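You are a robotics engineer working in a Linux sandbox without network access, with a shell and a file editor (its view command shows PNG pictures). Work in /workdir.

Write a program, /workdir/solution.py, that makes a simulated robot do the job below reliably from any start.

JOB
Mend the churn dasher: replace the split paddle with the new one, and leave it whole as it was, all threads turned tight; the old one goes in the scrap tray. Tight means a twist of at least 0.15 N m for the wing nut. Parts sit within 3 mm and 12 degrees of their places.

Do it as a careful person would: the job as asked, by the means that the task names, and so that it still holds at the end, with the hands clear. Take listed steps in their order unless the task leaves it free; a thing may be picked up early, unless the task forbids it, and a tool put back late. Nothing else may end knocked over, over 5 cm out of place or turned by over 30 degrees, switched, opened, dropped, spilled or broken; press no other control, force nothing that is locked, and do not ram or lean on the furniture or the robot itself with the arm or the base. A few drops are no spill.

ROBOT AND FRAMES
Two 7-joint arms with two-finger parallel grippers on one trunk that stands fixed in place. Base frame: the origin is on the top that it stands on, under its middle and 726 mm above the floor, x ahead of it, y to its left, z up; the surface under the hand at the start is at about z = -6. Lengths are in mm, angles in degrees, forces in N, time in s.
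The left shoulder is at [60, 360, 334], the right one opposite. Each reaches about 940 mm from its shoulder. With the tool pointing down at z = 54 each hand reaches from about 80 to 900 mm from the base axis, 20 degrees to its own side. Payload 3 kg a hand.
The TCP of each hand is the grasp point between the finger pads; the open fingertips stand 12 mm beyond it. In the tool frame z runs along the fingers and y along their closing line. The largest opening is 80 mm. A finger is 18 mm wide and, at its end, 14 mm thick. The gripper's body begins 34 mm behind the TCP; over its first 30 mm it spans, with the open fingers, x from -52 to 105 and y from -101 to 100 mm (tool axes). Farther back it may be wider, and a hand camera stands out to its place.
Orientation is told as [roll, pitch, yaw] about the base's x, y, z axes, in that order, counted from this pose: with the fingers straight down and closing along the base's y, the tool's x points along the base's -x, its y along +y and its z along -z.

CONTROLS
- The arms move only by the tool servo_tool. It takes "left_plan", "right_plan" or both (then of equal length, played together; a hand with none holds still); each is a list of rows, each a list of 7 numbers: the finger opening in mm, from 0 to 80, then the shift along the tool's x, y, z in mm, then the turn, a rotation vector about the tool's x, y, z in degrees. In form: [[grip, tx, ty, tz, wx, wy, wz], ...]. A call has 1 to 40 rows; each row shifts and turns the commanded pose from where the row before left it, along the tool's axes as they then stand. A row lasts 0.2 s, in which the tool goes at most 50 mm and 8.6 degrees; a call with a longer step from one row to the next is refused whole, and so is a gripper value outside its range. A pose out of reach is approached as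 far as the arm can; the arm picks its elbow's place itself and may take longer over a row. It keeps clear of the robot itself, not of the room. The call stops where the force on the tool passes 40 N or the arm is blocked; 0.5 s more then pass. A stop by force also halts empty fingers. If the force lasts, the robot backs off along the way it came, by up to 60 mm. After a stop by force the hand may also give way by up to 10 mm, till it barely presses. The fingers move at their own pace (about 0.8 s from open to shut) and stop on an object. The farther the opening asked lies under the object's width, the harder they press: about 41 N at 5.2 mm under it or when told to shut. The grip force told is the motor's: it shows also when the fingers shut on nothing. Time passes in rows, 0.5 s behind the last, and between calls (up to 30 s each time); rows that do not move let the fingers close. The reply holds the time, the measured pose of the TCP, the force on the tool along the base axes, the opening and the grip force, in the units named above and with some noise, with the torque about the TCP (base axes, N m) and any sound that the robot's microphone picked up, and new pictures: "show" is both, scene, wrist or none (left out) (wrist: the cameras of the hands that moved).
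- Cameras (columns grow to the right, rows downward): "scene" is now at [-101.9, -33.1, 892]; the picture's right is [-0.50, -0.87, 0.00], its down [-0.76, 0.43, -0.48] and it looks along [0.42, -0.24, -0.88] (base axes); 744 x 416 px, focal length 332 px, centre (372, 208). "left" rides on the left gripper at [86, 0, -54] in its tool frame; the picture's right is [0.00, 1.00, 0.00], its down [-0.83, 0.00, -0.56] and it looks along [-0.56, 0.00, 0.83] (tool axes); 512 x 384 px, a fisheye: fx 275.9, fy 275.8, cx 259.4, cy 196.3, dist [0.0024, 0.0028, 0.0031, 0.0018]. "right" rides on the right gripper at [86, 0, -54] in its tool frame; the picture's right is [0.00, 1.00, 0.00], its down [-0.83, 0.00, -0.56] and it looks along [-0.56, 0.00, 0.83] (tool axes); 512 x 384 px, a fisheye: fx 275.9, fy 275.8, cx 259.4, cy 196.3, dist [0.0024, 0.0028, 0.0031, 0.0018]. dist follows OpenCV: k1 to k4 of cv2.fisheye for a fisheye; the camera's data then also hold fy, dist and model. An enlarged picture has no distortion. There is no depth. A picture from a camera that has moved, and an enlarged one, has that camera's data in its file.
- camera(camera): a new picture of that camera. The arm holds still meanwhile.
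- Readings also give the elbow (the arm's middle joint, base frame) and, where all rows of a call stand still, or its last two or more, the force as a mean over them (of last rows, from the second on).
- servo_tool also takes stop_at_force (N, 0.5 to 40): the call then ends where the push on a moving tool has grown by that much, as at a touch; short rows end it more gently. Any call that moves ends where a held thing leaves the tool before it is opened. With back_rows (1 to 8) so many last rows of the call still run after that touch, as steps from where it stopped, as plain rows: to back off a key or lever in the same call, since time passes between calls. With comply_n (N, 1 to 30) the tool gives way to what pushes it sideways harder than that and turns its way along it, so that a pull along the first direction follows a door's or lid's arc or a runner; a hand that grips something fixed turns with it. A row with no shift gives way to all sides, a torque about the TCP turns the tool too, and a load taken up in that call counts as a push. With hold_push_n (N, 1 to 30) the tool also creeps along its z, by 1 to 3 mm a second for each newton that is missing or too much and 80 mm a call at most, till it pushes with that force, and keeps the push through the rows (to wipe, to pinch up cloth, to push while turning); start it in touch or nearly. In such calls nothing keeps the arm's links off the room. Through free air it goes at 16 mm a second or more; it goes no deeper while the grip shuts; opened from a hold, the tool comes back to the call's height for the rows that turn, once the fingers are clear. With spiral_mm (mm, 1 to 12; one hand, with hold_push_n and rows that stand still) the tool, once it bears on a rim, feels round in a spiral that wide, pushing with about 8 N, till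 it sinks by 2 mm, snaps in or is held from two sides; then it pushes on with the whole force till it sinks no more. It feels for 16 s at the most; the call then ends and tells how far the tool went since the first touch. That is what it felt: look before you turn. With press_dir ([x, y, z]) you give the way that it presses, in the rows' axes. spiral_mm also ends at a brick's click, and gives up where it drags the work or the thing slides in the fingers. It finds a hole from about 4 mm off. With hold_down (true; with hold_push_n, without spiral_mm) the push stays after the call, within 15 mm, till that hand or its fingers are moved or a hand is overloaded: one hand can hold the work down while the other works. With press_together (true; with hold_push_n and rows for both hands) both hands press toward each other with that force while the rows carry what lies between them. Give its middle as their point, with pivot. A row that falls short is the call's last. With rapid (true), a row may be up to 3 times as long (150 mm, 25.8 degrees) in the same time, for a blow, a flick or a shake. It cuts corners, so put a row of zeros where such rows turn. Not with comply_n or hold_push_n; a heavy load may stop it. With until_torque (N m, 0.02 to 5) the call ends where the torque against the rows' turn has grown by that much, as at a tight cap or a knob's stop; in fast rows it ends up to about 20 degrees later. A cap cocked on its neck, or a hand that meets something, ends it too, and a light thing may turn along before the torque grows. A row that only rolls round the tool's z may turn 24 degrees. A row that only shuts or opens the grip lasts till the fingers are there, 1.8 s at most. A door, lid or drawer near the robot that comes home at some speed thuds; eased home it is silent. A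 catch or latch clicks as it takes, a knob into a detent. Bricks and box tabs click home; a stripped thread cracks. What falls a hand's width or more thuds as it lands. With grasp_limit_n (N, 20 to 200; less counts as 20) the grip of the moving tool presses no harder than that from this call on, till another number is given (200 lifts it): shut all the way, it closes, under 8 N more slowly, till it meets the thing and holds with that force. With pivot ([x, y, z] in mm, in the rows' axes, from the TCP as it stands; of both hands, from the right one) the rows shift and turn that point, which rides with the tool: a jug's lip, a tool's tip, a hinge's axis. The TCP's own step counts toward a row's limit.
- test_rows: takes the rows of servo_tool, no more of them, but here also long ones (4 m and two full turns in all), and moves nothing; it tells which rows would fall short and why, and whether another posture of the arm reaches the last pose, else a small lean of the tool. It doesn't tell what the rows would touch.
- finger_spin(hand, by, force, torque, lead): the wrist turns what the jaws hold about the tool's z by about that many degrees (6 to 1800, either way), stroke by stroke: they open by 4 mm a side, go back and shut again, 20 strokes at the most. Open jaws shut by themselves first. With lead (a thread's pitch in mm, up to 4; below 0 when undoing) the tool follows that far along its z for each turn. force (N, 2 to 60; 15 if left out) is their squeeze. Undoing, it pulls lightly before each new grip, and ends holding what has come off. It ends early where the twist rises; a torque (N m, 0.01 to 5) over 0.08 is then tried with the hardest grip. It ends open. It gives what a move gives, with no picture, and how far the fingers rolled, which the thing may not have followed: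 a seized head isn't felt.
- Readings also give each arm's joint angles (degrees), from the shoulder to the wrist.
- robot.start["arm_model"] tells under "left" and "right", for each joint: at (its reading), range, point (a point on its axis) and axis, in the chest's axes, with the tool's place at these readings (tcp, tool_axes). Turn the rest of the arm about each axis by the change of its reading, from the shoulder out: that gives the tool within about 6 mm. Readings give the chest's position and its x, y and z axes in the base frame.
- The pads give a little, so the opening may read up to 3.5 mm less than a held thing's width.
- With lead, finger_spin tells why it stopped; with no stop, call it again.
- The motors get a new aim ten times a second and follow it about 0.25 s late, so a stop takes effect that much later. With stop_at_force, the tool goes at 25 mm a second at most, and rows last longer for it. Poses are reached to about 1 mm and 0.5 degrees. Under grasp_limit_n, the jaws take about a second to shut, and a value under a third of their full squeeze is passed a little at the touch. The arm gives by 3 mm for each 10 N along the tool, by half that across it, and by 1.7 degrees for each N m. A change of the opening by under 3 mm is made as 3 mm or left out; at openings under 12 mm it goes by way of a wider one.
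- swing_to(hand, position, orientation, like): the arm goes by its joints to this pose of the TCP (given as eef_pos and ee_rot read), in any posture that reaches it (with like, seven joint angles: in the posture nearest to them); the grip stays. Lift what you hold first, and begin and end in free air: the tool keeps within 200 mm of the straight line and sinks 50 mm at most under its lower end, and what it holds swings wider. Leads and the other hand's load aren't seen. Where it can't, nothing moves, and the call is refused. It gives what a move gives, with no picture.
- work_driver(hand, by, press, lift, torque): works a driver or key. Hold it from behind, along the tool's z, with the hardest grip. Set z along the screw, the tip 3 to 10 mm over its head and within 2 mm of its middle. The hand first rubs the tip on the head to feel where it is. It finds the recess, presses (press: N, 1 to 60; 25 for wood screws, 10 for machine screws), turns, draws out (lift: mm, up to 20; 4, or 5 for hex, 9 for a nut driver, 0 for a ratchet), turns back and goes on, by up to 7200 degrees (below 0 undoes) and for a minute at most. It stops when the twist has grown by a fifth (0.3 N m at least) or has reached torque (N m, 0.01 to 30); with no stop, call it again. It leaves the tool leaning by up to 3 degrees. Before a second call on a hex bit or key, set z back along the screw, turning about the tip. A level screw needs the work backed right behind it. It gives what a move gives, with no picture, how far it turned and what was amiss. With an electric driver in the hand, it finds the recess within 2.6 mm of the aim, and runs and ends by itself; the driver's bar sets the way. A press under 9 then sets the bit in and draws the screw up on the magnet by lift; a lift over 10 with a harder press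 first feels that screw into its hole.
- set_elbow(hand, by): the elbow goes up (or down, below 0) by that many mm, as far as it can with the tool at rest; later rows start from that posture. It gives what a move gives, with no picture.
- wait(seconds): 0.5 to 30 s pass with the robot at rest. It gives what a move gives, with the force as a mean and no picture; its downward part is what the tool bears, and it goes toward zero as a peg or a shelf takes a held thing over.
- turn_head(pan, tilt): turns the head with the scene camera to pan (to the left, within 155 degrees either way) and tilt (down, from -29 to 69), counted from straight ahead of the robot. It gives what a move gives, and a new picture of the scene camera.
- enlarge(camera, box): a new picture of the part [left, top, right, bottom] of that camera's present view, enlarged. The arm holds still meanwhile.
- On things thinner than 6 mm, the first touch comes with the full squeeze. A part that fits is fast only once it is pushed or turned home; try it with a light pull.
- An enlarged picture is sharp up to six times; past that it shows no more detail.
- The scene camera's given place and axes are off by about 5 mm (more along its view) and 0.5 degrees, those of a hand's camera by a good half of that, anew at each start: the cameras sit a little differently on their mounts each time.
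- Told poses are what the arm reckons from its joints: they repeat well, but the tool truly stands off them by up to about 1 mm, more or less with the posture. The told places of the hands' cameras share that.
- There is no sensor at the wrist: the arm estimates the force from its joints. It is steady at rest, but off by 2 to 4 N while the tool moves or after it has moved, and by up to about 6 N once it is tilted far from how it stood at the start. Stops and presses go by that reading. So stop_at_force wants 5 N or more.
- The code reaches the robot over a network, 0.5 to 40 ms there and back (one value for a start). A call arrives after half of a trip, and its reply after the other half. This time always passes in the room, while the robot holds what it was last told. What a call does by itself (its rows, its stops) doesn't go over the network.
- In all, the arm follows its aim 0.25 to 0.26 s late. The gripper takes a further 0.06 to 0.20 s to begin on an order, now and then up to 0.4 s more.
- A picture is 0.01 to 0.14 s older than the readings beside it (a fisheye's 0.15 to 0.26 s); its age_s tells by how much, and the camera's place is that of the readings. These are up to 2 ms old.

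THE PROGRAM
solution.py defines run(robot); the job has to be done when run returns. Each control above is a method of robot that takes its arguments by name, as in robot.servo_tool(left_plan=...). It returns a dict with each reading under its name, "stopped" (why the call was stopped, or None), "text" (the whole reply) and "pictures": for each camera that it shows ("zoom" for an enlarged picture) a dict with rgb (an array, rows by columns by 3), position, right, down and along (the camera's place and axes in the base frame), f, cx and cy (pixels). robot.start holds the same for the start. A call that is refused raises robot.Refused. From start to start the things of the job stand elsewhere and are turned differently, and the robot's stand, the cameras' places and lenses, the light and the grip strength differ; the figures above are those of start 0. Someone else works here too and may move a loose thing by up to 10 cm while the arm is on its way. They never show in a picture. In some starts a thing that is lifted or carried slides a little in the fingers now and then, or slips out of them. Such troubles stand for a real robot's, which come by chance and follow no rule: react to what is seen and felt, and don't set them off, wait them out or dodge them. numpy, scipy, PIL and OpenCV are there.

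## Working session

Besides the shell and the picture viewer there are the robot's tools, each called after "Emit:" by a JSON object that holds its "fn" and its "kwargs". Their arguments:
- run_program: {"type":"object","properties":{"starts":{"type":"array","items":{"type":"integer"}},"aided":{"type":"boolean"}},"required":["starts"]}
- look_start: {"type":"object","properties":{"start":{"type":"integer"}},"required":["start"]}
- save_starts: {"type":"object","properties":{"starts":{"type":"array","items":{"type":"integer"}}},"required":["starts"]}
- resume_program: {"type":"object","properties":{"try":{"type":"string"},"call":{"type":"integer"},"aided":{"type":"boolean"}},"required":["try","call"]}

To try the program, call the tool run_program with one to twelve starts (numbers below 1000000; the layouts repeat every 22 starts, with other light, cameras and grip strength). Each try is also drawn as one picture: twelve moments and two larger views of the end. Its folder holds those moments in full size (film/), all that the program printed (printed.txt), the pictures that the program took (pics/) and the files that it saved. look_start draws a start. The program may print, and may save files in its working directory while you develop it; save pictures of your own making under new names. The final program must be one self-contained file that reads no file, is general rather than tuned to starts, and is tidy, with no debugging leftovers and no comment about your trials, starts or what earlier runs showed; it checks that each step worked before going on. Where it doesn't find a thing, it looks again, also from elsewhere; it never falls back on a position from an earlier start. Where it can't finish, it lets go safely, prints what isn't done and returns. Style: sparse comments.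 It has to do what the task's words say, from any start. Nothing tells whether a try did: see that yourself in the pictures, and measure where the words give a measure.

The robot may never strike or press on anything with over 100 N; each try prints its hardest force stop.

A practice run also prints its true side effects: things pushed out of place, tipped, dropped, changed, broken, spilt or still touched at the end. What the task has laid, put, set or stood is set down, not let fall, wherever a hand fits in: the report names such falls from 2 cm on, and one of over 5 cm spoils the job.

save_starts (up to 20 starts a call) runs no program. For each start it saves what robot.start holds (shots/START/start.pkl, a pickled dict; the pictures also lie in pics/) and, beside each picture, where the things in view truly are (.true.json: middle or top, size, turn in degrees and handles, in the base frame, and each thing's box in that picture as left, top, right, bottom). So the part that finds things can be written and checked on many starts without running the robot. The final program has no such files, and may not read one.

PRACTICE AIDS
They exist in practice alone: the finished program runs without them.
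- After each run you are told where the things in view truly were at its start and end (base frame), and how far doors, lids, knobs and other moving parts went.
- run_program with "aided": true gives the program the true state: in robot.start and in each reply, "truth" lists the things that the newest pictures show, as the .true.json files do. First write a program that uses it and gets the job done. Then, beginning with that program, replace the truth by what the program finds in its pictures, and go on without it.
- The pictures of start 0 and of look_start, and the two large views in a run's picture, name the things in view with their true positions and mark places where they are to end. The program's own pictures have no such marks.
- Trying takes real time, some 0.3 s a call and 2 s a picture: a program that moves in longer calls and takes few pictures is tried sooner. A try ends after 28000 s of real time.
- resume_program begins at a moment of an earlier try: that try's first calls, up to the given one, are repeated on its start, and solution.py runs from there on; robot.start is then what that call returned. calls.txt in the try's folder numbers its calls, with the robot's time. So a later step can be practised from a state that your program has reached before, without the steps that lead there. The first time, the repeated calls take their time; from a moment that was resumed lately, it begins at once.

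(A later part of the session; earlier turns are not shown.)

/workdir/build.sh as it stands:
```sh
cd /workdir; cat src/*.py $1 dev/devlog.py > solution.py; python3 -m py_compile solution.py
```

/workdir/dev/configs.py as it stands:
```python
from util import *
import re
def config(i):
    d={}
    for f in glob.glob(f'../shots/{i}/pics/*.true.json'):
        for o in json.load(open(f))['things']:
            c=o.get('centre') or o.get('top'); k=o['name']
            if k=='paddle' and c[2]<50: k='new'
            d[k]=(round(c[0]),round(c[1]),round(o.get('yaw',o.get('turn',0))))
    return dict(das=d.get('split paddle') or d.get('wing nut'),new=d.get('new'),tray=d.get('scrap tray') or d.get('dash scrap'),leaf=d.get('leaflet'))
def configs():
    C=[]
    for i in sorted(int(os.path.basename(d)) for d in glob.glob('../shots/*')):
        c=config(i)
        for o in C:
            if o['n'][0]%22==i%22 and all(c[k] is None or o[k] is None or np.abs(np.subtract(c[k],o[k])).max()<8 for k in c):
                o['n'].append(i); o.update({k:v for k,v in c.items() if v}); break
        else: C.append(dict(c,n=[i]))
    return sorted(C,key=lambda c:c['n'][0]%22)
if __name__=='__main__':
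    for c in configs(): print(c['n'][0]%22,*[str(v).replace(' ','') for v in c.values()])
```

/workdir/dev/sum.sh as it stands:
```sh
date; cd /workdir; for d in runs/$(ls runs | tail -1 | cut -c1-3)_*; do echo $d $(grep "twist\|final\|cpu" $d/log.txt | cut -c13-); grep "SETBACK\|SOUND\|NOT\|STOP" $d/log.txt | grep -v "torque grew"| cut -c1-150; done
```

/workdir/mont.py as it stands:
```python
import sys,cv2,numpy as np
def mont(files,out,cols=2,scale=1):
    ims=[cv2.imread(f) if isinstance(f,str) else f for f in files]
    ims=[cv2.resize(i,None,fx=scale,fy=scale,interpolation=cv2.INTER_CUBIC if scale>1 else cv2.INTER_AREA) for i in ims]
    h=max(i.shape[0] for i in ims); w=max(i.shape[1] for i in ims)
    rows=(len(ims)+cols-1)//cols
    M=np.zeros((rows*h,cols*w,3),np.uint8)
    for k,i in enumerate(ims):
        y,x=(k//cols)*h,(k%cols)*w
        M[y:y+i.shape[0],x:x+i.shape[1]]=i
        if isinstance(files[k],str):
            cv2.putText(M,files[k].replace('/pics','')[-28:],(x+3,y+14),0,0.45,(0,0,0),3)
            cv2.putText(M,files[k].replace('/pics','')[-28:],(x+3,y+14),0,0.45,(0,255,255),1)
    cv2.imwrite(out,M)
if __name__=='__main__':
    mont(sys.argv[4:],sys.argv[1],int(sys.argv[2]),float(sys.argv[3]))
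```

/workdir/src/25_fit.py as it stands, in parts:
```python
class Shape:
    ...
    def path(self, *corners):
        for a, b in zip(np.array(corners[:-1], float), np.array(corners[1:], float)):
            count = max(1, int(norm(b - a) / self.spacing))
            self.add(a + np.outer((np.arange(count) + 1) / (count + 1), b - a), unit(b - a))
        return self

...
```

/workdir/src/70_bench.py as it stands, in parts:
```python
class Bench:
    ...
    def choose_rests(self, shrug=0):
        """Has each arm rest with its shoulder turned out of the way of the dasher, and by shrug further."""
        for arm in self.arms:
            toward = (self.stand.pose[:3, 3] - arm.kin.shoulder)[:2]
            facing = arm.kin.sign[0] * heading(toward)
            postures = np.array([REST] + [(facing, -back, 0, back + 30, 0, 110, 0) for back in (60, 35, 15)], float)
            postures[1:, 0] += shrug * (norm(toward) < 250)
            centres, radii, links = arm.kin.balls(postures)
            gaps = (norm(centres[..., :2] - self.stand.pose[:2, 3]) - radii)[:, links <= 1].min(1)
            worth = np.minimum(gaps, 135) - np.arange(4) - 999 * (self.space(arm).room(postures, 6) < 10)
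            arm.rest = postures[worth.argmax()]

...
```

```bash
cd /workdir && python3 - <<'E'
import sys; sys.path.insert(0,'dev'); from ed import *
sub('70_bench',
('''[(facing, -back, 0, back + 30, 0, 110, 0) for back in (60, 35, 15)], float)''','''[(facing, -back, 0, back + 40, 0, 100, 0) for back in (50, 30, 10)], float)'''))
E
sh build.sh; cd dev; export OMP_NUM_THREADS=1; (python3 sim2.py 140 0 1 2 3 4 114 5 7 8 9 10 120 > /tmp/a.txt 2>&1 &  python3 sim2.py 11 12 122 13 14 15 16 17 18 19 107 20 21 6 > /tmp/b.txt 2>&1; wait); cat /tmp/a.txt /tmp/b.txt
```

```text
140 16s [3, 24] | wing  r0 17 (r1+2/89 3/86) | brass r45 7 (3/127 2/56) | upper l45 8 (r2+2/61 3/61) | space l45 9 (2/74 3/84) | split r0 29 (r3+2/173 3/112) | new p r0 23 (3/109 2/42) | space r45 6 (2/180 2/80) | upper l45 7 (r2+2/64 3/54) | brass l45 6 (2/59 2/48) | wing  r0 18 (r2+2/83 5/138)
0 29s [24, 24] | wing  l0 9 (3/93 2/34) | brass l45 8 (2/81 3/108) | upper l25 8 (3/115 3/97) | space l45 9 (2/68 2/41) | split l25 11 (2/48 3/196) | new p l25 6 (2/152 3/59) | space l45 6 (2/49 2/40) | upper l25 6 (2/68 3/98) | brass r45 7 (r3+3/64 1/42) | wing  l0 9 (r3+4/136 2/59)
1 20s [24, 24] | wing  r0 5 (3/61 2/64) | brass r45 6 (2/108 2/61) | upper r0 6 (3/116 2/54) | space r45 8 (3/80 1/60) | split l40 12 (r4+3/105 3/71) | new p r0 14 (r4+3/97 2/229) | space r45 6 (2/100 1/56) | upper r0 4 (2/64 2/54) | brass r45 5 (2/80 3/116) | wing  r0 3 (2/100 3/64)
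2 32s [83, 24] | wing  r0 14 (3/118 3/111) | brass r45 6 (2/76 1/39) | upper r40 7 (1/39 3/81) | space r45 7 (2/53 2/56) | split l25 9 (r3+2/54 2/50) | split r0 9 (r2+5/178 2/180) | new p l45 8 (r3+3/77 4/66) | space r45 7 (r2+3/64 2/45) | upper r40 5 (2/36 3/70) | brass r45 4 (2/36 2/32) | wing  r0 11 (3/62 3/104)
3 20s [82, 24] | wing  l0 8 (4/114 2/71) | brass l45 4 (2/46 2/38) | upper l40 6 (3/83 2/61) | space l45 6 (1/39 2/30) | split l25 7 (2/41 2/164) | new p l25 8 (2/136 1/28) | space l45 4 (2/43 2/30) | upper l40 4 (1/42 2/63) | brass l45 4 (3/72 2/37) | wing  l0 5 (2/46 2/71)
4 28s [24, 68] | wing  l0 14 (3/118 2/82) | brass l45 8 (2/68 2/59) | upper l40 11 (1/42 5/157) | space l45 9 (5/200 1/44) | split l25 8 (3/64 4/102) | new p l25 7 (1/25 3/74) | space l45 6 (4/135 3/90) | upper l40 10 (4/160 5/155) | brass l45 6 (3/100 2/61) | wing  l0 11 (2/72 2/89)
114 30s [24, 24] | wing  l0 7 (3/110 2/64) | brass l45 7 (2/100 2/40) | upper l40 10 (2/65 5/137) | space l45 8 (4/129 2/45) | split l25 7 (2/47 3/59) | new p l25 6 (1/17 2/52) | space l45 5 (3/65 1/44) | upper l40 8 (5/173 3/161) | brass l45 5 (1/38 3/54) | wing  l0 5 (2/100 2/64)
5 28s [24, 24] | wing  r0 4 (2/83 2/48) | brass r45 5 (2/97 2/36) | upper r40 5 (2/49 2/53) | space r45 6 (1/44 2/79) | split r45 8 (4/138 3/79) | new p l25 13 (r4+2/75 2/35) | space l45 5 (1/36 2/50) | upper l40 5 (2/80 3/53) | brass l45 4 (2/61 1/43) | wing  r0 5 (r3+3/94 2/22)
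7 18s [24, 24] | wing  r0 5 (2/68 2/59) | brass r45 7 (2/100 4/184) | upper r0 8 (3/124 2/58) | space r45 9 (1/48 6/193) | split r0 13 (4/196 5/186) | new p r0 9 (6/205 2/60) | space r45 6 (2/172 2/92) | upper r0 5 (2/50 3/84) | brass r45 5 (3/80 3/84) | wing  r0 4 (2/152 2/61)
8 25s [84, 24] | wing  l0 16 (5/126 2/76) | brass l45 5 (1/84 2/39) | upper l40 7 (2/80 3/84) | space l45 8 (2/54 2/54) | split l40 8 (2/52 2/80) | split r0 6 (r2+3/100 1/36) | new p l40 6 (r3+2/75 1/32) | space l45 6 (2/56 2/54) | upper l40 5 (2/53 3/80) | brass l45 4 (2/61 2/35) | wing  l0 14 (1/104 3/99)
9 20s [24, 24] | wing  r0 4 (2/55 2/30) | brass r45 6 (3/140 2/48) | upper r0 5 (3/112 2/18) | space r45 8 (3/69 2/44) | split r25 11 (2/84 2/207) | new p r25 5 (2/38 2/212) | space r45 6 (2/84 2/31) | upper r0 4 (2/68 2/19) | brass r45 4 (2/60 2/56) | wing  r0 3 (3/69 2/29)
10 24s [24, 24] | wing  l0 5 (3/104 1/41) | brass l45 6 (2/72 1/43) | upper l40 6 (1/44 2/32) | space l45 6 (1/22 1/30) | split l25 8 (3/95 3/122) | new p l25 7 (1/38 2/62) | space l45 5 (2/76 2/48) | upper l40 4 (1/25 2/33) | brass l45 4 (2/54 2/47) | wing  l0 4 (2/60 3/65)
120 23s [24, 66] | wing  l0 8 (3/110 1/42) | brass l45 6 (2/52 2/61) | upper l40 7 (3/69 3/96) | space l45 8 (3/71 3/54) | split r25 7 (r3+2/149 3/80) | new p r25 7 (4/204 2/236) | space r45 5 (1/140 2/104) | upper l40 6 (r3+2/86 2/40) | brass l45 4 (1/29 2/36) | wing  l0 6 (3/61 3/101)
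11 22s [24, 24] | wing  r0 4 (2/82 2/25) | brass r45 4 (2/79 2/34) | upper r45 5 (2/32 2/44) | space r45 5 (1/36 1/35) | split r25 7 (3/103 4/128) | new p r0 11 (2/72 2/33) | space r45 5 (2/75 2/65) | upper r45 4 (2/39 2/44) | brass r45 3 (2/36 2/32) | wing  r0 3 (2/71 2/23)
12 21s [24, 24] | wing  r0 4 (2/69 2/40) | brass r45 5 (2/136 2/32) | upper r40 5 (2/44 1/32) | space r45 5 (1/36 1/52) | split r45 9 (3/115 4/138) | new p r45 6 (4/136 1/31) | space r45 5 (3/106 1/52) | upper r25 4 (1/32 1/25) | brass r45 3 (2/36 2/35) | wing  r0 3 (2/136 2/23)
122 90s [24, 24] | wing  r0 5 (2/59 2/32) | brass r45 5 (3/128 2/36) | upper r25 5 (2/56 2/51) | space r45 6 (1/32 1/28) | split r0 19 (2/268 5/181) | new p r0 16 (5/204 1/20) | space r45 6 (3/260 1/30) | upper r25 4 (1/40 2/51) | brass r45 3 (2/43 2/40) | wing  r0 4 (2/144 2/46)
13 31s [24, 24] | wing  r0 5 (2/87 2/39) | brass r45 6 (3/72 2/39) | upper r25 6 (3/69 2/36) | space r45 6 (1/34 2/36) | split r25 7 (2/24 3/127) | new p r40 6 (3/106 2/61) | space r45 4 (2/37 2/41) | upper r25 4 (1/35 2/37) | brass r45 5 (3/69 3/65) | wing  r0 4 (2/59 2/41)
14 33s [24, 66] | wing  l0 11 (3/110 5/149) | brass l45 9 (3/127 3/96) | upper l40 10 (3/72 3/101) | space l45 11 (2/47 6/247) | split r25 8 (r5+2/149 2/172) | new p r0 9 (3/37 2/188) | space r45 6 (2/184 2/73) | upper l0 10 (r3+4/135 1/31) | brass l45 7 (3/110 4/127) | wing  l0 9 (3/121 5/146)
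15 27s [81, 24] | wing  l0 11 (4/119 3/83) | brass l45 6 (3/67 2/34) | upper l40 7 (2/57 2/64) | space l45 7 (2/54 1/24) | split l25 6 (1/19 2/168) | new p l45 5 (2/144 2/34) | space l45 4 (1/30 1/24) | upper l40 5 (2/46 3/60) | brass l45 4 (2/63 2/42) | wing  l0 9 (2/86 3/81)
16 24s [24, 24] | wing  r0 5 (2/78 2/27) | brass r45 5 (3/90 2/62) | upper r0 6 (2/76 2/40) | space r45 8 (2/73 5/216) | split l45 9 (r4+3/90 4/107) | new p l40 5 (3/72 2/40) | space l45 6 (2/56 2/53) | upper l40 6 (2/64 4/123) | brass l45 4 (3/72 2/52) | wing  r0 5 (r3+4/131 2/28)
17 22s [82, 24] | wing  l0 11 (3/93 2/48) | brass l45 5 (2/100 2/37) | upper l40 6 (2/59 2/63) | space l45 6 (2/47 2/49) | split l25 7 (2/57 2/204) | new p l40 4 (2/184 2/33) | space l45 5 (2/51 2/64) | upper l40 5 (1/36 3/63) | brass l45 4 (2/61 2/42) | wing  l0 10 (2/100 2/39)
18 26s [83, 24] | wing  r0 13 (3/118 2/40) | brass r45 6 (3/93 1/40) | upper r25 7 (2/48 2/39) | space r45 7 (1/32 1/38) | split l45 10 (r2+2/48 4/180) | new p l25 6 (2/45 2/180) | space l45 4 (2/32 2/25) | upper l25 5 (1/42 2/38) | brass l45 4 (2/76 2/20) | wing  l0 11 (1/60 3/109)
19 22s [24, 24] | wing  r0 5 (2/72 2/30) | brass r45 5 (3/92 2/39) | upper r40 5 (2/66 2/39) | space r45 6 (2/31 3/79) | split r45 10 (2/60 6/190) | new p l25 9 (r5+2/74 2/41) | space l45 5 (2/69 2/69) | upper l40 6 (2/53 2/43) | brass l45 4 (2/49 1/36) | wing  r0 5 (r3+4/108 2/30)
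107 24s [24, 24] | wing  r0 4 (2/55 2/36) | brass r45 5 (2/140 1/52) | upper r0 6 (3/116 2/50) | space r45 8 (2/196 1/18) | split r45 8 (1/33 4/116) | new p r60 11 (2/52 2/30) | new p r25 12 (4/114 2/152) | space r45 7 (3/240 1/24) | upper r25 5 (1/52 3/79) | brass r45 4 (3/64 1/44) | wing  r0 3 (2/148 2/36)
20 21s [24, 24] | wing  r0 5 (2/74 2/28) | brass r45 6 (2/92 2/36) | upper r25 5 (1/32 2/41) | space r45 9 (2/28 3/81) | split r25 9 (5/162 5/131) | new p r40 5 (2/63 3/72) | space l45 8 (r2+4/117 2/69) | upper r25 6 (r3+3/90 2/41) | brass r45 4 (2/68 2/59) | wing  r0 4 (3/92 2/27)
21 17s [24, 87] | wing  l0 7 (3/115 2/34) | brass l45 6 (3/92 1/48) | upper l40 7 (1/48 1/44) | space l45 8 (2/60 2/40) | split r25 14 (r4+4/78 4/91) | new p l40 11 (r3+3/103 5/172) | space l45 6 (4/148 1/40) | upper l40 4 (2/56 2/45) | brass l45 4 (1/44 1/40) | wing  l0 4 (3/95 2/53)
6 8s [85, 24] | FAIL no hand can bring the wing nut to its place
```

Emit:
{"fn": "run_program", "kwargs": {"starts": [140,162,122,107,28,21,6,8], "aided": true}}

```text
start 140: the program ran to its end; ended at 695 s after 465 calls; force stops 0; side effects: none; picture: runs/059_start140/film.png
truly, at the start (base frame, mm): paddle middle [363.0, 231.0, 15.0], turned -111.0 degrees; spacer middle [242.0, 414.0, 120.0], turned -88.0 degrees; paddle middle [242.0, 414.0, 145.0], turned 2.0 degrees; brass collar middle [242.0, 414.0, 167.0], turned -88.0 degrees; wing nut middle [242.0, 414.0, 181.0], turned -88.0 degrees; split paddle middle [242.0, 414.0, 95.0], turned -88.0 degrees; dash scrap top [216.0, -168.0, 1.0], turned -76.0 degrees; leaflet middle [560.0, 235.0, 130.0], turned -75.0 degrees
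truly, at the end (base frame, mm): paddle middle [242.0, 414.0, 95.0], turned -89.0 degrees; spacer middle [243.0, 413.0, 120.0], turned -94.0 degrees; paddle middle [242.0, 414.0, 145.0], turned 6.0 degrees; brass collar middle [243.0, 414.0, 167.0], turned -67.0 degrees; wing nut middle [242.0, 414.0, 181.0], turned -87.0 degrees; split paddle middle [210.0, -151.0, 19.0], turned -111.0 degrees; dash scrap top [215.0, -168.0, 1.0], turned -76.0 degrees
Trying again: the right arm has no room to go on from here.
The dasher is mended and the split paddle is in the scrap tray.

start 162: the program ran to its end; ended at 742 s after 480 calls; force stops 0; side effects: none; picture: runs/059_start162/film.png
truly, at the start (base frame, mm): paddle middle [363.0, 231.0, 16.0], turned -111.0 degrees; spacer middle [242.0, 414.0, 121.0], turned -88.0 degrees; paddle middle [242.0, 414.0, 146.0], turned 2.0 degrees; brass collar middle [242.0, 414.0, 168.0], turned -88.0 degrees; wing nut middle [242.0, 414.0, 182.0], turned -88.0 degrees; split paddle middle [242.0, 414.0, 96.0], turned -88.0 degrees; dash scrap top [216.0, -168.0, 2.0], turned -76.0 degrees; leaflet middle [560.0, 235.0, 131.0], turned -75.0 degrees
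truly, at the end (base frame, mm): paddle middle [242.0, 414.0, 96.0], turned -90.0 degrees; spacer middle [243.0, 414.0, 121.0], turned 178.0 degrees; paddle middle [242.0, 414.0, 146.0], turned 1.0 degrees; brass collar middle [243.0, 414.0, 168.0], turned -73.0 degrees; wing nut middle [242.0, 414.0, 182.0], turned -7.0 degrees; split paddle middle [212.0, -150.0, 20.0], turned -75.0 degrees; dash scrap top [216.0, -168.0, 2.0], turned -76.0 degrees
Trying again: the right arm has no room to go on from here.
The dasher is mended and the split paddle is in the scrap tray.

start 122: the program ran to its end; ended at 699 s after 463 calls; force stops 0; side effects: none; picture: runs/059_start122/film.png
truly, at the start (base frame, mm): paddle middle [346.0, 255.0, 9.0], turned 98.0 degrees; spacer middle [235.0, 298.0, 114.0], turned -96.0 degrees; paddle middle [235.0, 298.0, 139.0], turned -6.0 degrees; brass collar middle [235.0, 298.0, 161.0], turned -96.0 degrees; wing nut middle [235.0, 298.0, 175.0], turned -96.0 degrees; split paddle middle [235.0, 298.0, 89.0], turned -96.0 degrees; dash scrap top [183.0, -99.0, -5.0], turned -82.0 degrees; leaflet middle [625.0, 139.0, 124.0], turned -99.0 degrees
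truly, at the end (base frame, mm): paddle middle [236.0, 298.0, 89.0], turned 84.0 degrees; spacer middle [236.0, 298.0, 114.0], turned -97.0 degrees; paddle middle [235.0, 298.0, 139.0], turned -2.0 degrees; brass collar middle [235.0, 298.0, 161.0], turned -152.0 degrees; wing nut middle [235.0, 298.0, 175.0], turned -141.0 degrees; split paddle middle [183.0, -99.0, 13.0], turned 99.0 degrees; dash scrap top [183.0, -99.0, -5.0], turned -82.0 degrees
The dasher is mended and the split paddle is in the scrap tray.

start 107: the program ran to its end; ended at 732 s after 484 calls; force stops 0; side effects: none; picture: runs/059_start107/film.png
truly, at the start (base frame, mm): paddle middle [89.0, 19.0, 17.0], turned 107.0 degrees; spacer middle [271.0, 268.0, 122.0], turned -93.0 degrees; paddle middle [271.0, 268.0, 147.0], turned -3.0 degrees; brass collar middle [271.0, 268.0, 169.0], turned -93.0 degrees; wing nut middle [271.0, 268.0, 183.0], turned -93.0 degrees; split paddle middle [271.0, 268.0, 97.0], turned -93.0 degrees; dash scrap top [264.0, -321.0, 3.0], turned -128.0 degrees; leaflet middle [602.0, 129.0, 132.0], turned -96.0 degrees
truly, at the end (base frame, mm): paddle middle [271.0, 268.0, 97.0], turned -93.0 degrees; spacer middle [271.0, 268.0, 122.0], turned -125.0 degrees; paddle middle [271.0, 268.0, 147.0], turned 1.0 degrees; brass collar middle [271.0, 268.0, 169.0], turned -102.0 degrees; wing nut middle [271.0, 268.0, 183.0], turned 78.0 degrees; split paddle middle [275.0, -306.0, 21.0], turned 55.0 degrees; dash scrap top [264.0, -321.0, 3.0], turned -128.0 degrees
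Trying again: the brass collar is not where it was.
The dasher is mended and the split paddle is in the scrap tray.

start 28: the program ran to its end; ended at 701 s after 470 calls; force stops 0; side effects: none; picture: runs/059_start28/film.png
truly, at the start (base frame, mm): paddle middle [570.0, 290.0, 10.0], turned 160.0 degrees; spacer middle [753.0, 395.0, 115.0], turned -135.0 degrees; paddle middle [753.0, 395.0, 139.0], turned -45.0 degrees; brass collar middle [753.0, 395.0, 161.0], turned -135.0 degrees; wing nut middle [753.0, 395.0, 175.0], turned -135.0 degrees; split paddle middle [753.0, 395.0, 90.0], turned -135.0 degrees; dash scrap top [467.0, 50.0, -4.0], turned -118.0 degrees; scrap tray middle [467.0, 50.0, 9.0], turned -118.0 degrees; leaflet middle [828.0, 64.0, 124.0], turned -121.0 degrees
truly, at the end (base frame, mm): paddle middle [753.0, 395.0, 90.0], turned -136.0 degrees; spacer middle [753.0, 396.0, 115.0], turned -136.0 degrees; paddle middle [753.0, 395.0, 140.0], turned -46.0 degrees; brass collar middle [753.0, 396.0, 161.0], turned 166.0 degrees; wing nut middle [753.0, 395.0, 175.0], turned -44.0 degrees; split paddle middle [468.0, 51.0, 14.0], turned -118.0 degrees; dash scrap top [467.0, 50.0, -4.0], turned -118.0 degrees
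Trying again: the split paddle slipped out of the fingers.
Trying again: the upper paddle slipped out of the fingers.
The dasher is mended and the split paddle is in the scrap tray.

start 21: the program ran to its end; ended at 676 s after 469 calls; force stops 0; side effects: none; picture: runs/059_start21/film.png
truly, at the start (base frame, mm): paddle middle [107.0, 36.0, 14.0], turned -8.0 degrees; spacer middle [70.0, -153.0, 119.0], turned 88.0 degrees; paddle middle [70.0, -153.0, 144.0], turned 178.0 degrees; brass collar middle [70.0, -153.0, 166.0], turned 88.0 degrees; wing nut middle [70.0, -153.0, 180.0], turned 88.0 degrees; split paddle middle [70.0, -153.0, 94.0], turned 88.0 degrees; dash scrap top [216.0, 279.0, 0.0], turned 85.0 degrees
truly, at the end (base frame, mm): paddle middle [71.0, -153.0, 94.0], turned 86.0 degrees; spacer middle [71.0, -153.0, 119.0], turned 84.0 degrees; paddle middle [70.0, -153.0, 144.0], turned 176.0 degrees; brass collar middle [71.0, -153.0, 166.0], turned 58.0 degrees; wing nut middle [70.0, -153.0, 180.0], turned -130.0 degrees; split paddle middle [214.0, 261.0, 18.0], turned -93.0 degrees; dash scrap top [216.0, 279.0, 0.0], turned 85.0 degrees
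Trying again: the upper paddle is not where it was.
The dasher is mended and the split paddle is in the scrap tray.

start 6: the program ran to its end; ended at 53 s after 25 calls; force stops 0; side effects: none; picture: runs/059_start6/film.png
truly, at the start (base frame, mm): paddle middle [203.0, -280.0, 12.0], turned -110.0 degrees; paddle middle [97.0, -97.0, 142.0], turned 45.0 degrees; brass collar middle [97.0, -97.0, 164.0], turned -45.0 degrees; wing nut middle [97.0, -97.0, 178.0], turned -45.0 degrees; split paddle middle [97.0, -97.0, 92.0], turned -45.0 degrees; dash scrap top [442.0, -383.0, -2.0], turned -28.0 degrees; leaflet middle [429.0, -21.0, 127.0], turned -31.0 degrees
truly, at the end (base frame, mm): paddle middle [203.0, -280.0, 12.0], turned -110.0 degrees; spacer middle [97.0, -97.0, 117.0], turned -45.0 degrees; paddle middle [97.0, -97.0, 142.0], turned 45.0 degrees; brass collar middle [97.0, -97.0, 164.0], turned -45.0 degrees; wing nut middle [97.0, -97.0, 178.0], turned -45.0 degrees; split paddle middle [97.0, -97.0, 92.0], turned -45.0 degrees; dash scrap top [442.0, -383.0, -2.0], turned -28.0 degrees
Stopped: no hand can turn the wing nut. Not done: put the split paddle in the scrap tray, fit the new paddle, tighten the wing nut, check the dasher.

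start 8: the program ran to its end; ended at 707 s after 479 calls; force stops 0; side effects: none; picture: runs/059_start8/film.png
truly, at the start (base frame, mm): paddle middle [321.0, -140.0, 12.0], turned -66.0 degrees; paddle middle [106.0, -96.0, 142.0], turned 47.0 degrees; brass collar middle [106.0, -96.0, 164.0], turned -43.0 degrees; wing nut middle [106.0, -96.0, 178.0], turned -43.0 degrees; split paddle middle [106.0, -96.0, 92.0], turned -43.0 degrees; dash scrap top [499.0, -526.0, -2.0], turned -31.0 degrees; leaflet middle [457.0, 3.0, 126.0], turned -30.0 degrees; scrap tray middle [499.0, -526.0, 11.0], turned -31.0 degrees
truly, at the end (base frame, mm): paddle middle [106.0, -96.0, 92.0], turned -45.0 degrees; spacer middle [106.0, -96.0, 117.0], turned 20.0 degrees; paddle middle [106.0, -96.0, 142.0], turned 43.0 degrees; brass collar middle [107.0, -96.0, 163.0], turned -93.0 degrees; wing nut middle [106.0, -96.0, 177.0], turned 29.0 degrees; split paddle middle [496.0, -525.0, 16.0], turned 149.0 degrees; dash scrap top [499.0, -526.0, -2.0], turned -31.0 degrees
Trying again: the brass collar slipped out of the fingers.
The dasher is mended and the split paddle is in the scrap tray.
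```

```bash
cd /workdir && sh dev/sum.sh | uniq -f2 -c; ls runs/059_start6; grep -v truth runs/059_start6/log.txt | cut -c1-200; grep -v truth runs/052_start6/log.txt | head -40 | cut -c1-200; cat dev/t45.py dev/util.py
```

```text
      1 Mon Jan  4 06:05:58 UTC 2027
      1 runs/059_start107 twist 0.75 0.68 final rise 0.51 cpu 58.14
      1  526.1 #340 SETBACK the brass collar is not where it was
      1 runs/059_start122 twist 0.72 0.66 final rise -0.22 cpu 99.39
      1 runs/059_start140 twist 0.68 0.56 final rise 0.21 cpu 33.69
      1  333.8 #213 SETBACK the right arm has no room to go on from here
      1 runs/059_start162 twist 0.46 0.47 final rise -0.56 cpu 38.55
      1  357.0 #223 SETBACK the right arm has no room to go on from here
      1 runs/059_start21 twist 0.44 0.46 final rise -0.27 cpu 45.66
      1  433.2 #289 SETBACK the upper paddle is not where it was
      1 runs/059_start28 twist 0.5 0.38 final rise -0.29 cpu 49.41
      1  304.9 #190 STOP servo_tool stopped in row 8 (left hand): the held thing left the tool; the commanded pose is now the measured one
      1  310.2 #192 SETBACK the split paddle slipped out of the fingers
      1  445.3 #292 STOP servo_tool stopped in row 9 (left hand): the held thing left the tool; the commanded pose is now the measured one
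      1  448.4 #294 SETBACK the upper paddle slipped out of the fingers
      1 runs/059_start6 pu 21.54
      1 runs/059_start8 twist 0.57 0.63 final rise 0.15 cpu 46.97
      1  188.2 #116 STOP swing_to stopped (left hand): the held thing left the tool; the commanded pose is now the measured one
      1  188.2 #116 SETBACK the brass collar slipped out of the fingers
calls.txt
film
film.png
fits.pkl
log.txt
pics
printed.txt
solution.py
state23.pkl
  16.5 #7 survey 0.27 0.95 0.92 0.39 0.81 0.84
  19.9 #9 dasher [  99.06 -100.16    0.  ] 0.69
  24.3 #11 spot new paddle scene [ 203.7  -281.06    0.  ] [0. 0. 1.] 0.53
  24.3 #12 spot new paddle scene [ 624.82 -765.33   46.  ] [-1.  0.  0.] 0.4
  24.3 #13 spot new paddle scene [ -78.35 -913.02   46.  ] [-1.  0.  0.] 0.25
  24.3 #14 spot new paddle scene [ 521.57 -892.2     9.9 ] [0. 1. 0.] 0.14
  35.2 #17 calibrate left 0.87 [-0.08  1.64  0.64]
  37.8 #18 swing left [ 39.94  -4.91   8.62  84.43   4.82  88.68 -70.65] 1.28 1.62 [ 38.7  -4.9   9.9  84.4   4.8  88.6 -70.7]
  40.1 #19 swing left [  56.27    5.49   17.04  118.25    9.34   67.76 -141.  ] 6.76 8.73 [  49.6    5.7   23.8  118.4    8.7   67.6 -140.6]
  41.2 #21 locate 0.77 [ 97.79 -96.81  -5.49] -45.29
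  42.5 #23 locate 0.77 [ 97.74 -96.79  -5.54] -45.32
  42.5 #23 TROUBLE no hand can turn the wing nut
  51.2 #24 swing left [ 71.53 -23.29   5.96  85.8    3.62  90.45 -34.41] 2.23 4.39 [ 69.3 -23.3   7.4  85.6   4.4  90.8 -35. ]
  52.7 #25 swing left [ 85.27 -30.     0.    70.     0.   100.     0.  ] 2.77 6.52 [ 82.5 -30.    0.9  69.9   1.7 100.   -0.9]
  52.7 #25 cpu 21.54
  16.9 #7 survey 0.27 0.95 0.92 0.39 0.81 0.84
  20.2 #9 dasher [  99.03 -100.24    0.  ] 0.69
  24.8 #11 spot new paddle scene [ 203.66 -281.14    0.  ] [0. 0. 1.] 0.53
  24.8 #12 spot new paddle scene [ 599.25 -790.79   46.  ] [-1.  0.  0.] 0.34
  24.8 #13 spot new paddle scene [ -75.03 -909.74   46.  ] [-1.  0.  0.] 0.27
  24.8 #14 spot new paddle scene [ 445.08 -868.36    0.  ] [0. 0. 1.] 0.12
  36.3 #17 calibrate left 0.9 [-0.25  1.9   0.76]
  38.9 #18 swing left [ 40.24  -4.9    8.42  84.37   4.67  88.73 -70.55] 1.14 1.49 [ 39.1  -5.1   9.5  84.7   4.9  88.4 -70.7]
  41.3 #19 swing left [  56.38    5.5    16.94  118.24    9.34   67.77 -141.  ] 6.56 8.35 [  50.     5.8   23.5  118.3    8.8   67.6 -140.6]
  42.3 #21 locate 0.77 [ 97.55 -96.9   -5.58] -45.24
  43.6 #23 locate 0.77 [ 97.59 -96.96  -5.59] -45.26
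  54.4 #24 swing left [  57.94   -2.14   18.49   84.09   -2.65  105.61 -109.45] 7.44 9.73 [  50.5   -2.3   25.6   84.1   -2.3  105.6 -109.6]
  56.1 #25 swing left [ 65.88  -9.97  13.48  49.88 -14.1  143.52 -78.31] 7.48 9.78 [ 58.4 -10.5  18.5  50.3 -12.5 143.  -79.5]
  57.7 #26 swing left [ 42.65 -38.78  28.91  54.83  -8.56 133.22 -85.59] 0.44 0.95 [ 42.7 -38.7  29.1  54.7  -9.  133.3 -85.5]
  61.8 #27 swing left [ 19.42 -67.58  44.35  59.78  -3.02 122.92 -92.87] 128.68 245.85 [ 148.1   16.6   32.9   51.6 -100.6  162.   -55.8]
  65.8 #28 swing left [ 149.86   14.75   41.87   53.07 -108.1   167.06  -37.54] 6.17 6.31 [ 153.9   13.8   35.7   53.  -104.7  165.8  -36.4]
  67.6 #29 swing left [114.24  -7.63  50.59  67.66 -67.62 149.23 -45.18] 3.24 4.24 [111.   -8.1  53.   67.6 -66.9 148.8 -45.5]
  69.3 #30 swing left [ 78.61 -30.02  59.32  82.26 -27.14 131.39 -52.81] 0.51 2.31 [ 78.8 -29.6  59.4  82.1 -27.3 131.7 -52.3]
  71.0 #31 swing left [ 42.99 -52.4   68.05  96.85  13.34 113.56 -60.45] 0.8 3.94 [ 43.3 -51.6  68.5  96.8  12.7 113.4 -59.8]
  72.8 #32 swing left [  7.36 -74.78  76.77 111.45  53.82  95.72 -68.08] 2.48 12.54 [  7.9 -72.3  77.9 111.6  51.9  94.  -66.8]
  73.9 #33 swing left [ -1.38 -81.23  74.83 114.38  48.04 100.74 -74.02] 4.33 22.38 [ -0.3 -76.9  76.6 114.7  45.1  98.1 -71.7]
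  75.9 #34 swing left [-12.4  -88.53  67.63 115.23  59.52 105.77 -75.96] 4.33 23.58 [-10.6 -84.2  69.6 115.6  56.8 102.3 -74.1]
  77.2 #35 swing left [  -8.7   -91.97   78.18  136.64   82.71   99.53 -101.  ] 5.27 28.55 [  -7.6  -86.7   79.4  137.    80.2   94.8 -100.4]
  78.3 #37 shaft 0.75 [ 97.02 -96.62  -5.55] -45.24 3
  78.3 #37 tip 0.0 [0. 0. 0.]
  78.3 #37 nut 0.75 [ -0.01  -0.06 173.47] 134.46
  82.6 #40 at nut 0.0 [-0.12 -0.68 -0.45]
  83.8 #41 gripped 15.2 [ 0.18 -0.28 -0.35]
  87.8 #44 at nut 0.0 [-0.62 -0.18 -0.15]
  89.2 #45 gripped 15.2 [-0.12  0.22 -0.25]
  95.7 #49 at nut 0.5 [-0.12  0.62  0.55]
  96.9 #50 gripped 15.2 [-0.22  0.32  0.45]
 102.7 #53 at nut 1.0 [ 0.48 -0.08 -0.45]
 103.9 #54 gripped 15.2 [ 0.38 -0.38 -0.45]
 109.3 #57 at nut 1.5 [-0.22  0.02 -0.95]
 110.7 #58 gripped 15.2 [-0.22  0.02 -1.05]
 117.2 #62 at nut 2.0 [0.48 0.22 0.65]
 118.6 #63 gripped 15.2 [0.08 0.12 0.65]
 124.0 #66 at nut 2.5 [ 0.18 -0.08 -0.25]
 125.2 #67 gripped 15.2 [ 0.38 -0.28 -0.25]
from util import *
src(globals())
m=state(sys.argv[1],sys.argv[2],globals()); b=m.bench; arm=m.arm
print('leaf',[(T[:3,3].round(),round(heading(T[:3,0]))) for T in b.leaflets])
sp=b.space(arm)
for q in [arm.goal,arm.q]:
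    c,r,l=arm.kin.balls(np.array(q,float))
    print(np.round(q),arm.kin.frames(np.array(q,float))[-1][0,:3,3].round())
    for name,g in (('robot',distance(c,[*ROBOT_SOLIDS,HEAD])[0]-r),('other',ball_gaps(c,r,*sp.other_balls)[0]),('leaflet',distance(c,b.solids(*b.things))[0]-r),('things',distance(c,[s for t in b.things for s in t.solids()])[0]-r),('table',c[0,:,2]-r-b.table)):
        print('  ',name,[int(g[l==k].min()) for k in range(1,7)])
if len(sys.argv)>3:
    q=arm.kin.follow(arm.q,shifted(arm.T,-float(sys.argv[3])*Z))[0][0]
    c,r,l=arm.kin.balls(q); print(q.round(),arm.T.round(2))
    for t in b.things:
        g=distance(c,t.solids())[0]-r; k=g.argmin(); print(t.name,g[k].round(),l[k],c[0,k].round(),r[k])
    for name,g in (('robot',distance(c,[*ROBOT_SOLIDS,HEAD])[0]-r),('leaflet',distance(c,b.solids(*b.things))[0]-r)):
        k=g[l>0].argmin()+(l==0).sum(); print(name,g[k].round(),l[k],c[0,k].round(),r[k])
import json,pickle,glob,os,sys,time
import numpy as np,cv2
sys.path.insert(0,'/workdir')
from mont import mont
def load(f):
    c=json.load(open(f.replace('.png','.json')))
    c={k:(np.array(v) if isinstance(v,list) else v) for k,v in c.items()}
    c['rgb']=cv2.imread(f)[...,::-1].copy(); return c
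def start(i): return pickle.load(open(f'/workdir/shots/{i}/start.pkl','rb'))
def truth(i):
    t=json.load(open(f'/workdir/shots/{i}/pics/000_scene.true.json'))['things']
    d={o['name']:o for o in t}; d['new']=t[0]; return d
def src(g):
    for f in sorted(glob.glob('/workdir/src/*.py')): exec(compile(open(f).read(),f,'exec'),g)
np.set_printoptions(suppress=True,linewidth=200)
def overlay(g,view,items,im=None):
    im=np.uint8(view.rgb[...,::-1]).copy() if im is None else im
    for it in items:
        shape,T=it[:2]
        p,_=shape.seen(view,T,it[2] if len(it)>2 else ())
        for u in view.pixels(g['apply'](T,p)): cv2.circle(im,tuple(int(round(x*8)) for x in u),7,(0,0,255),-1,cv2.LINE_AA,3)
    return im
def resid(g,view,shape,T,blockers=(),width=3):
    p,t=shape.seen(view,T,blockers); px=view.pixels(g['apply'](T,p)); n=g['unit'](view.pixels(g['apply'](T,p+.1*t))-px)[:,::-1]*(1,-1)
    _,c,e=g['edge_profiles'](view,px,n,3*width,.5); tr=c*np.exp(-.5*(e/width)**2)
    return p,px,n,tr.max(1),e[np.arange(len(p)),tr.argmax(1)]
def log(*a): print(*[np.round(x,2) if isinstance(x,(float,np.floating,np.ndarray)) else x for x in a])

def state(run,n,g):
    class U(pickle.Unpickler):
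        def persistent_load(self,name): return eval(name,g)
    return U(open('/workdir/runs/%s/state%s.pkl'%(run,n),'rb')).load()
```

```bash
cd /workdir && ls runs/059_start140/pics | head -20; cat dev/mont.py; python3 - <<'E'
import cv2,glob,numpy as np
rows=[]
for r in ('140','6','21','28'):
    fs=[f for f in sorted(glob.glob(f'runs/059_start{r}/pics/*scene.png'))][1:4]
    rows.append(np.hstack([cv2.resize(cv2.imread(f),(620,347)) for f in fs]))
cv2.imwrite('/tmp/m.png',np.vstack(rows))
E
```

```text
000_left.json
000_left.png
000_right.json
000_right.png
000_scene.json
000_scene.png
006_scene.json
006_scene.png
007_scene.json
007_scene.png
008_scene.json
008_scene.png
009_scene.json
009_scene.png
010_zoom.json
010_zoom.png
011_scene.json
011_scene.png
012_zoom.json
012_zoom.pngcat: dev/mont.py: No such file or directory
```

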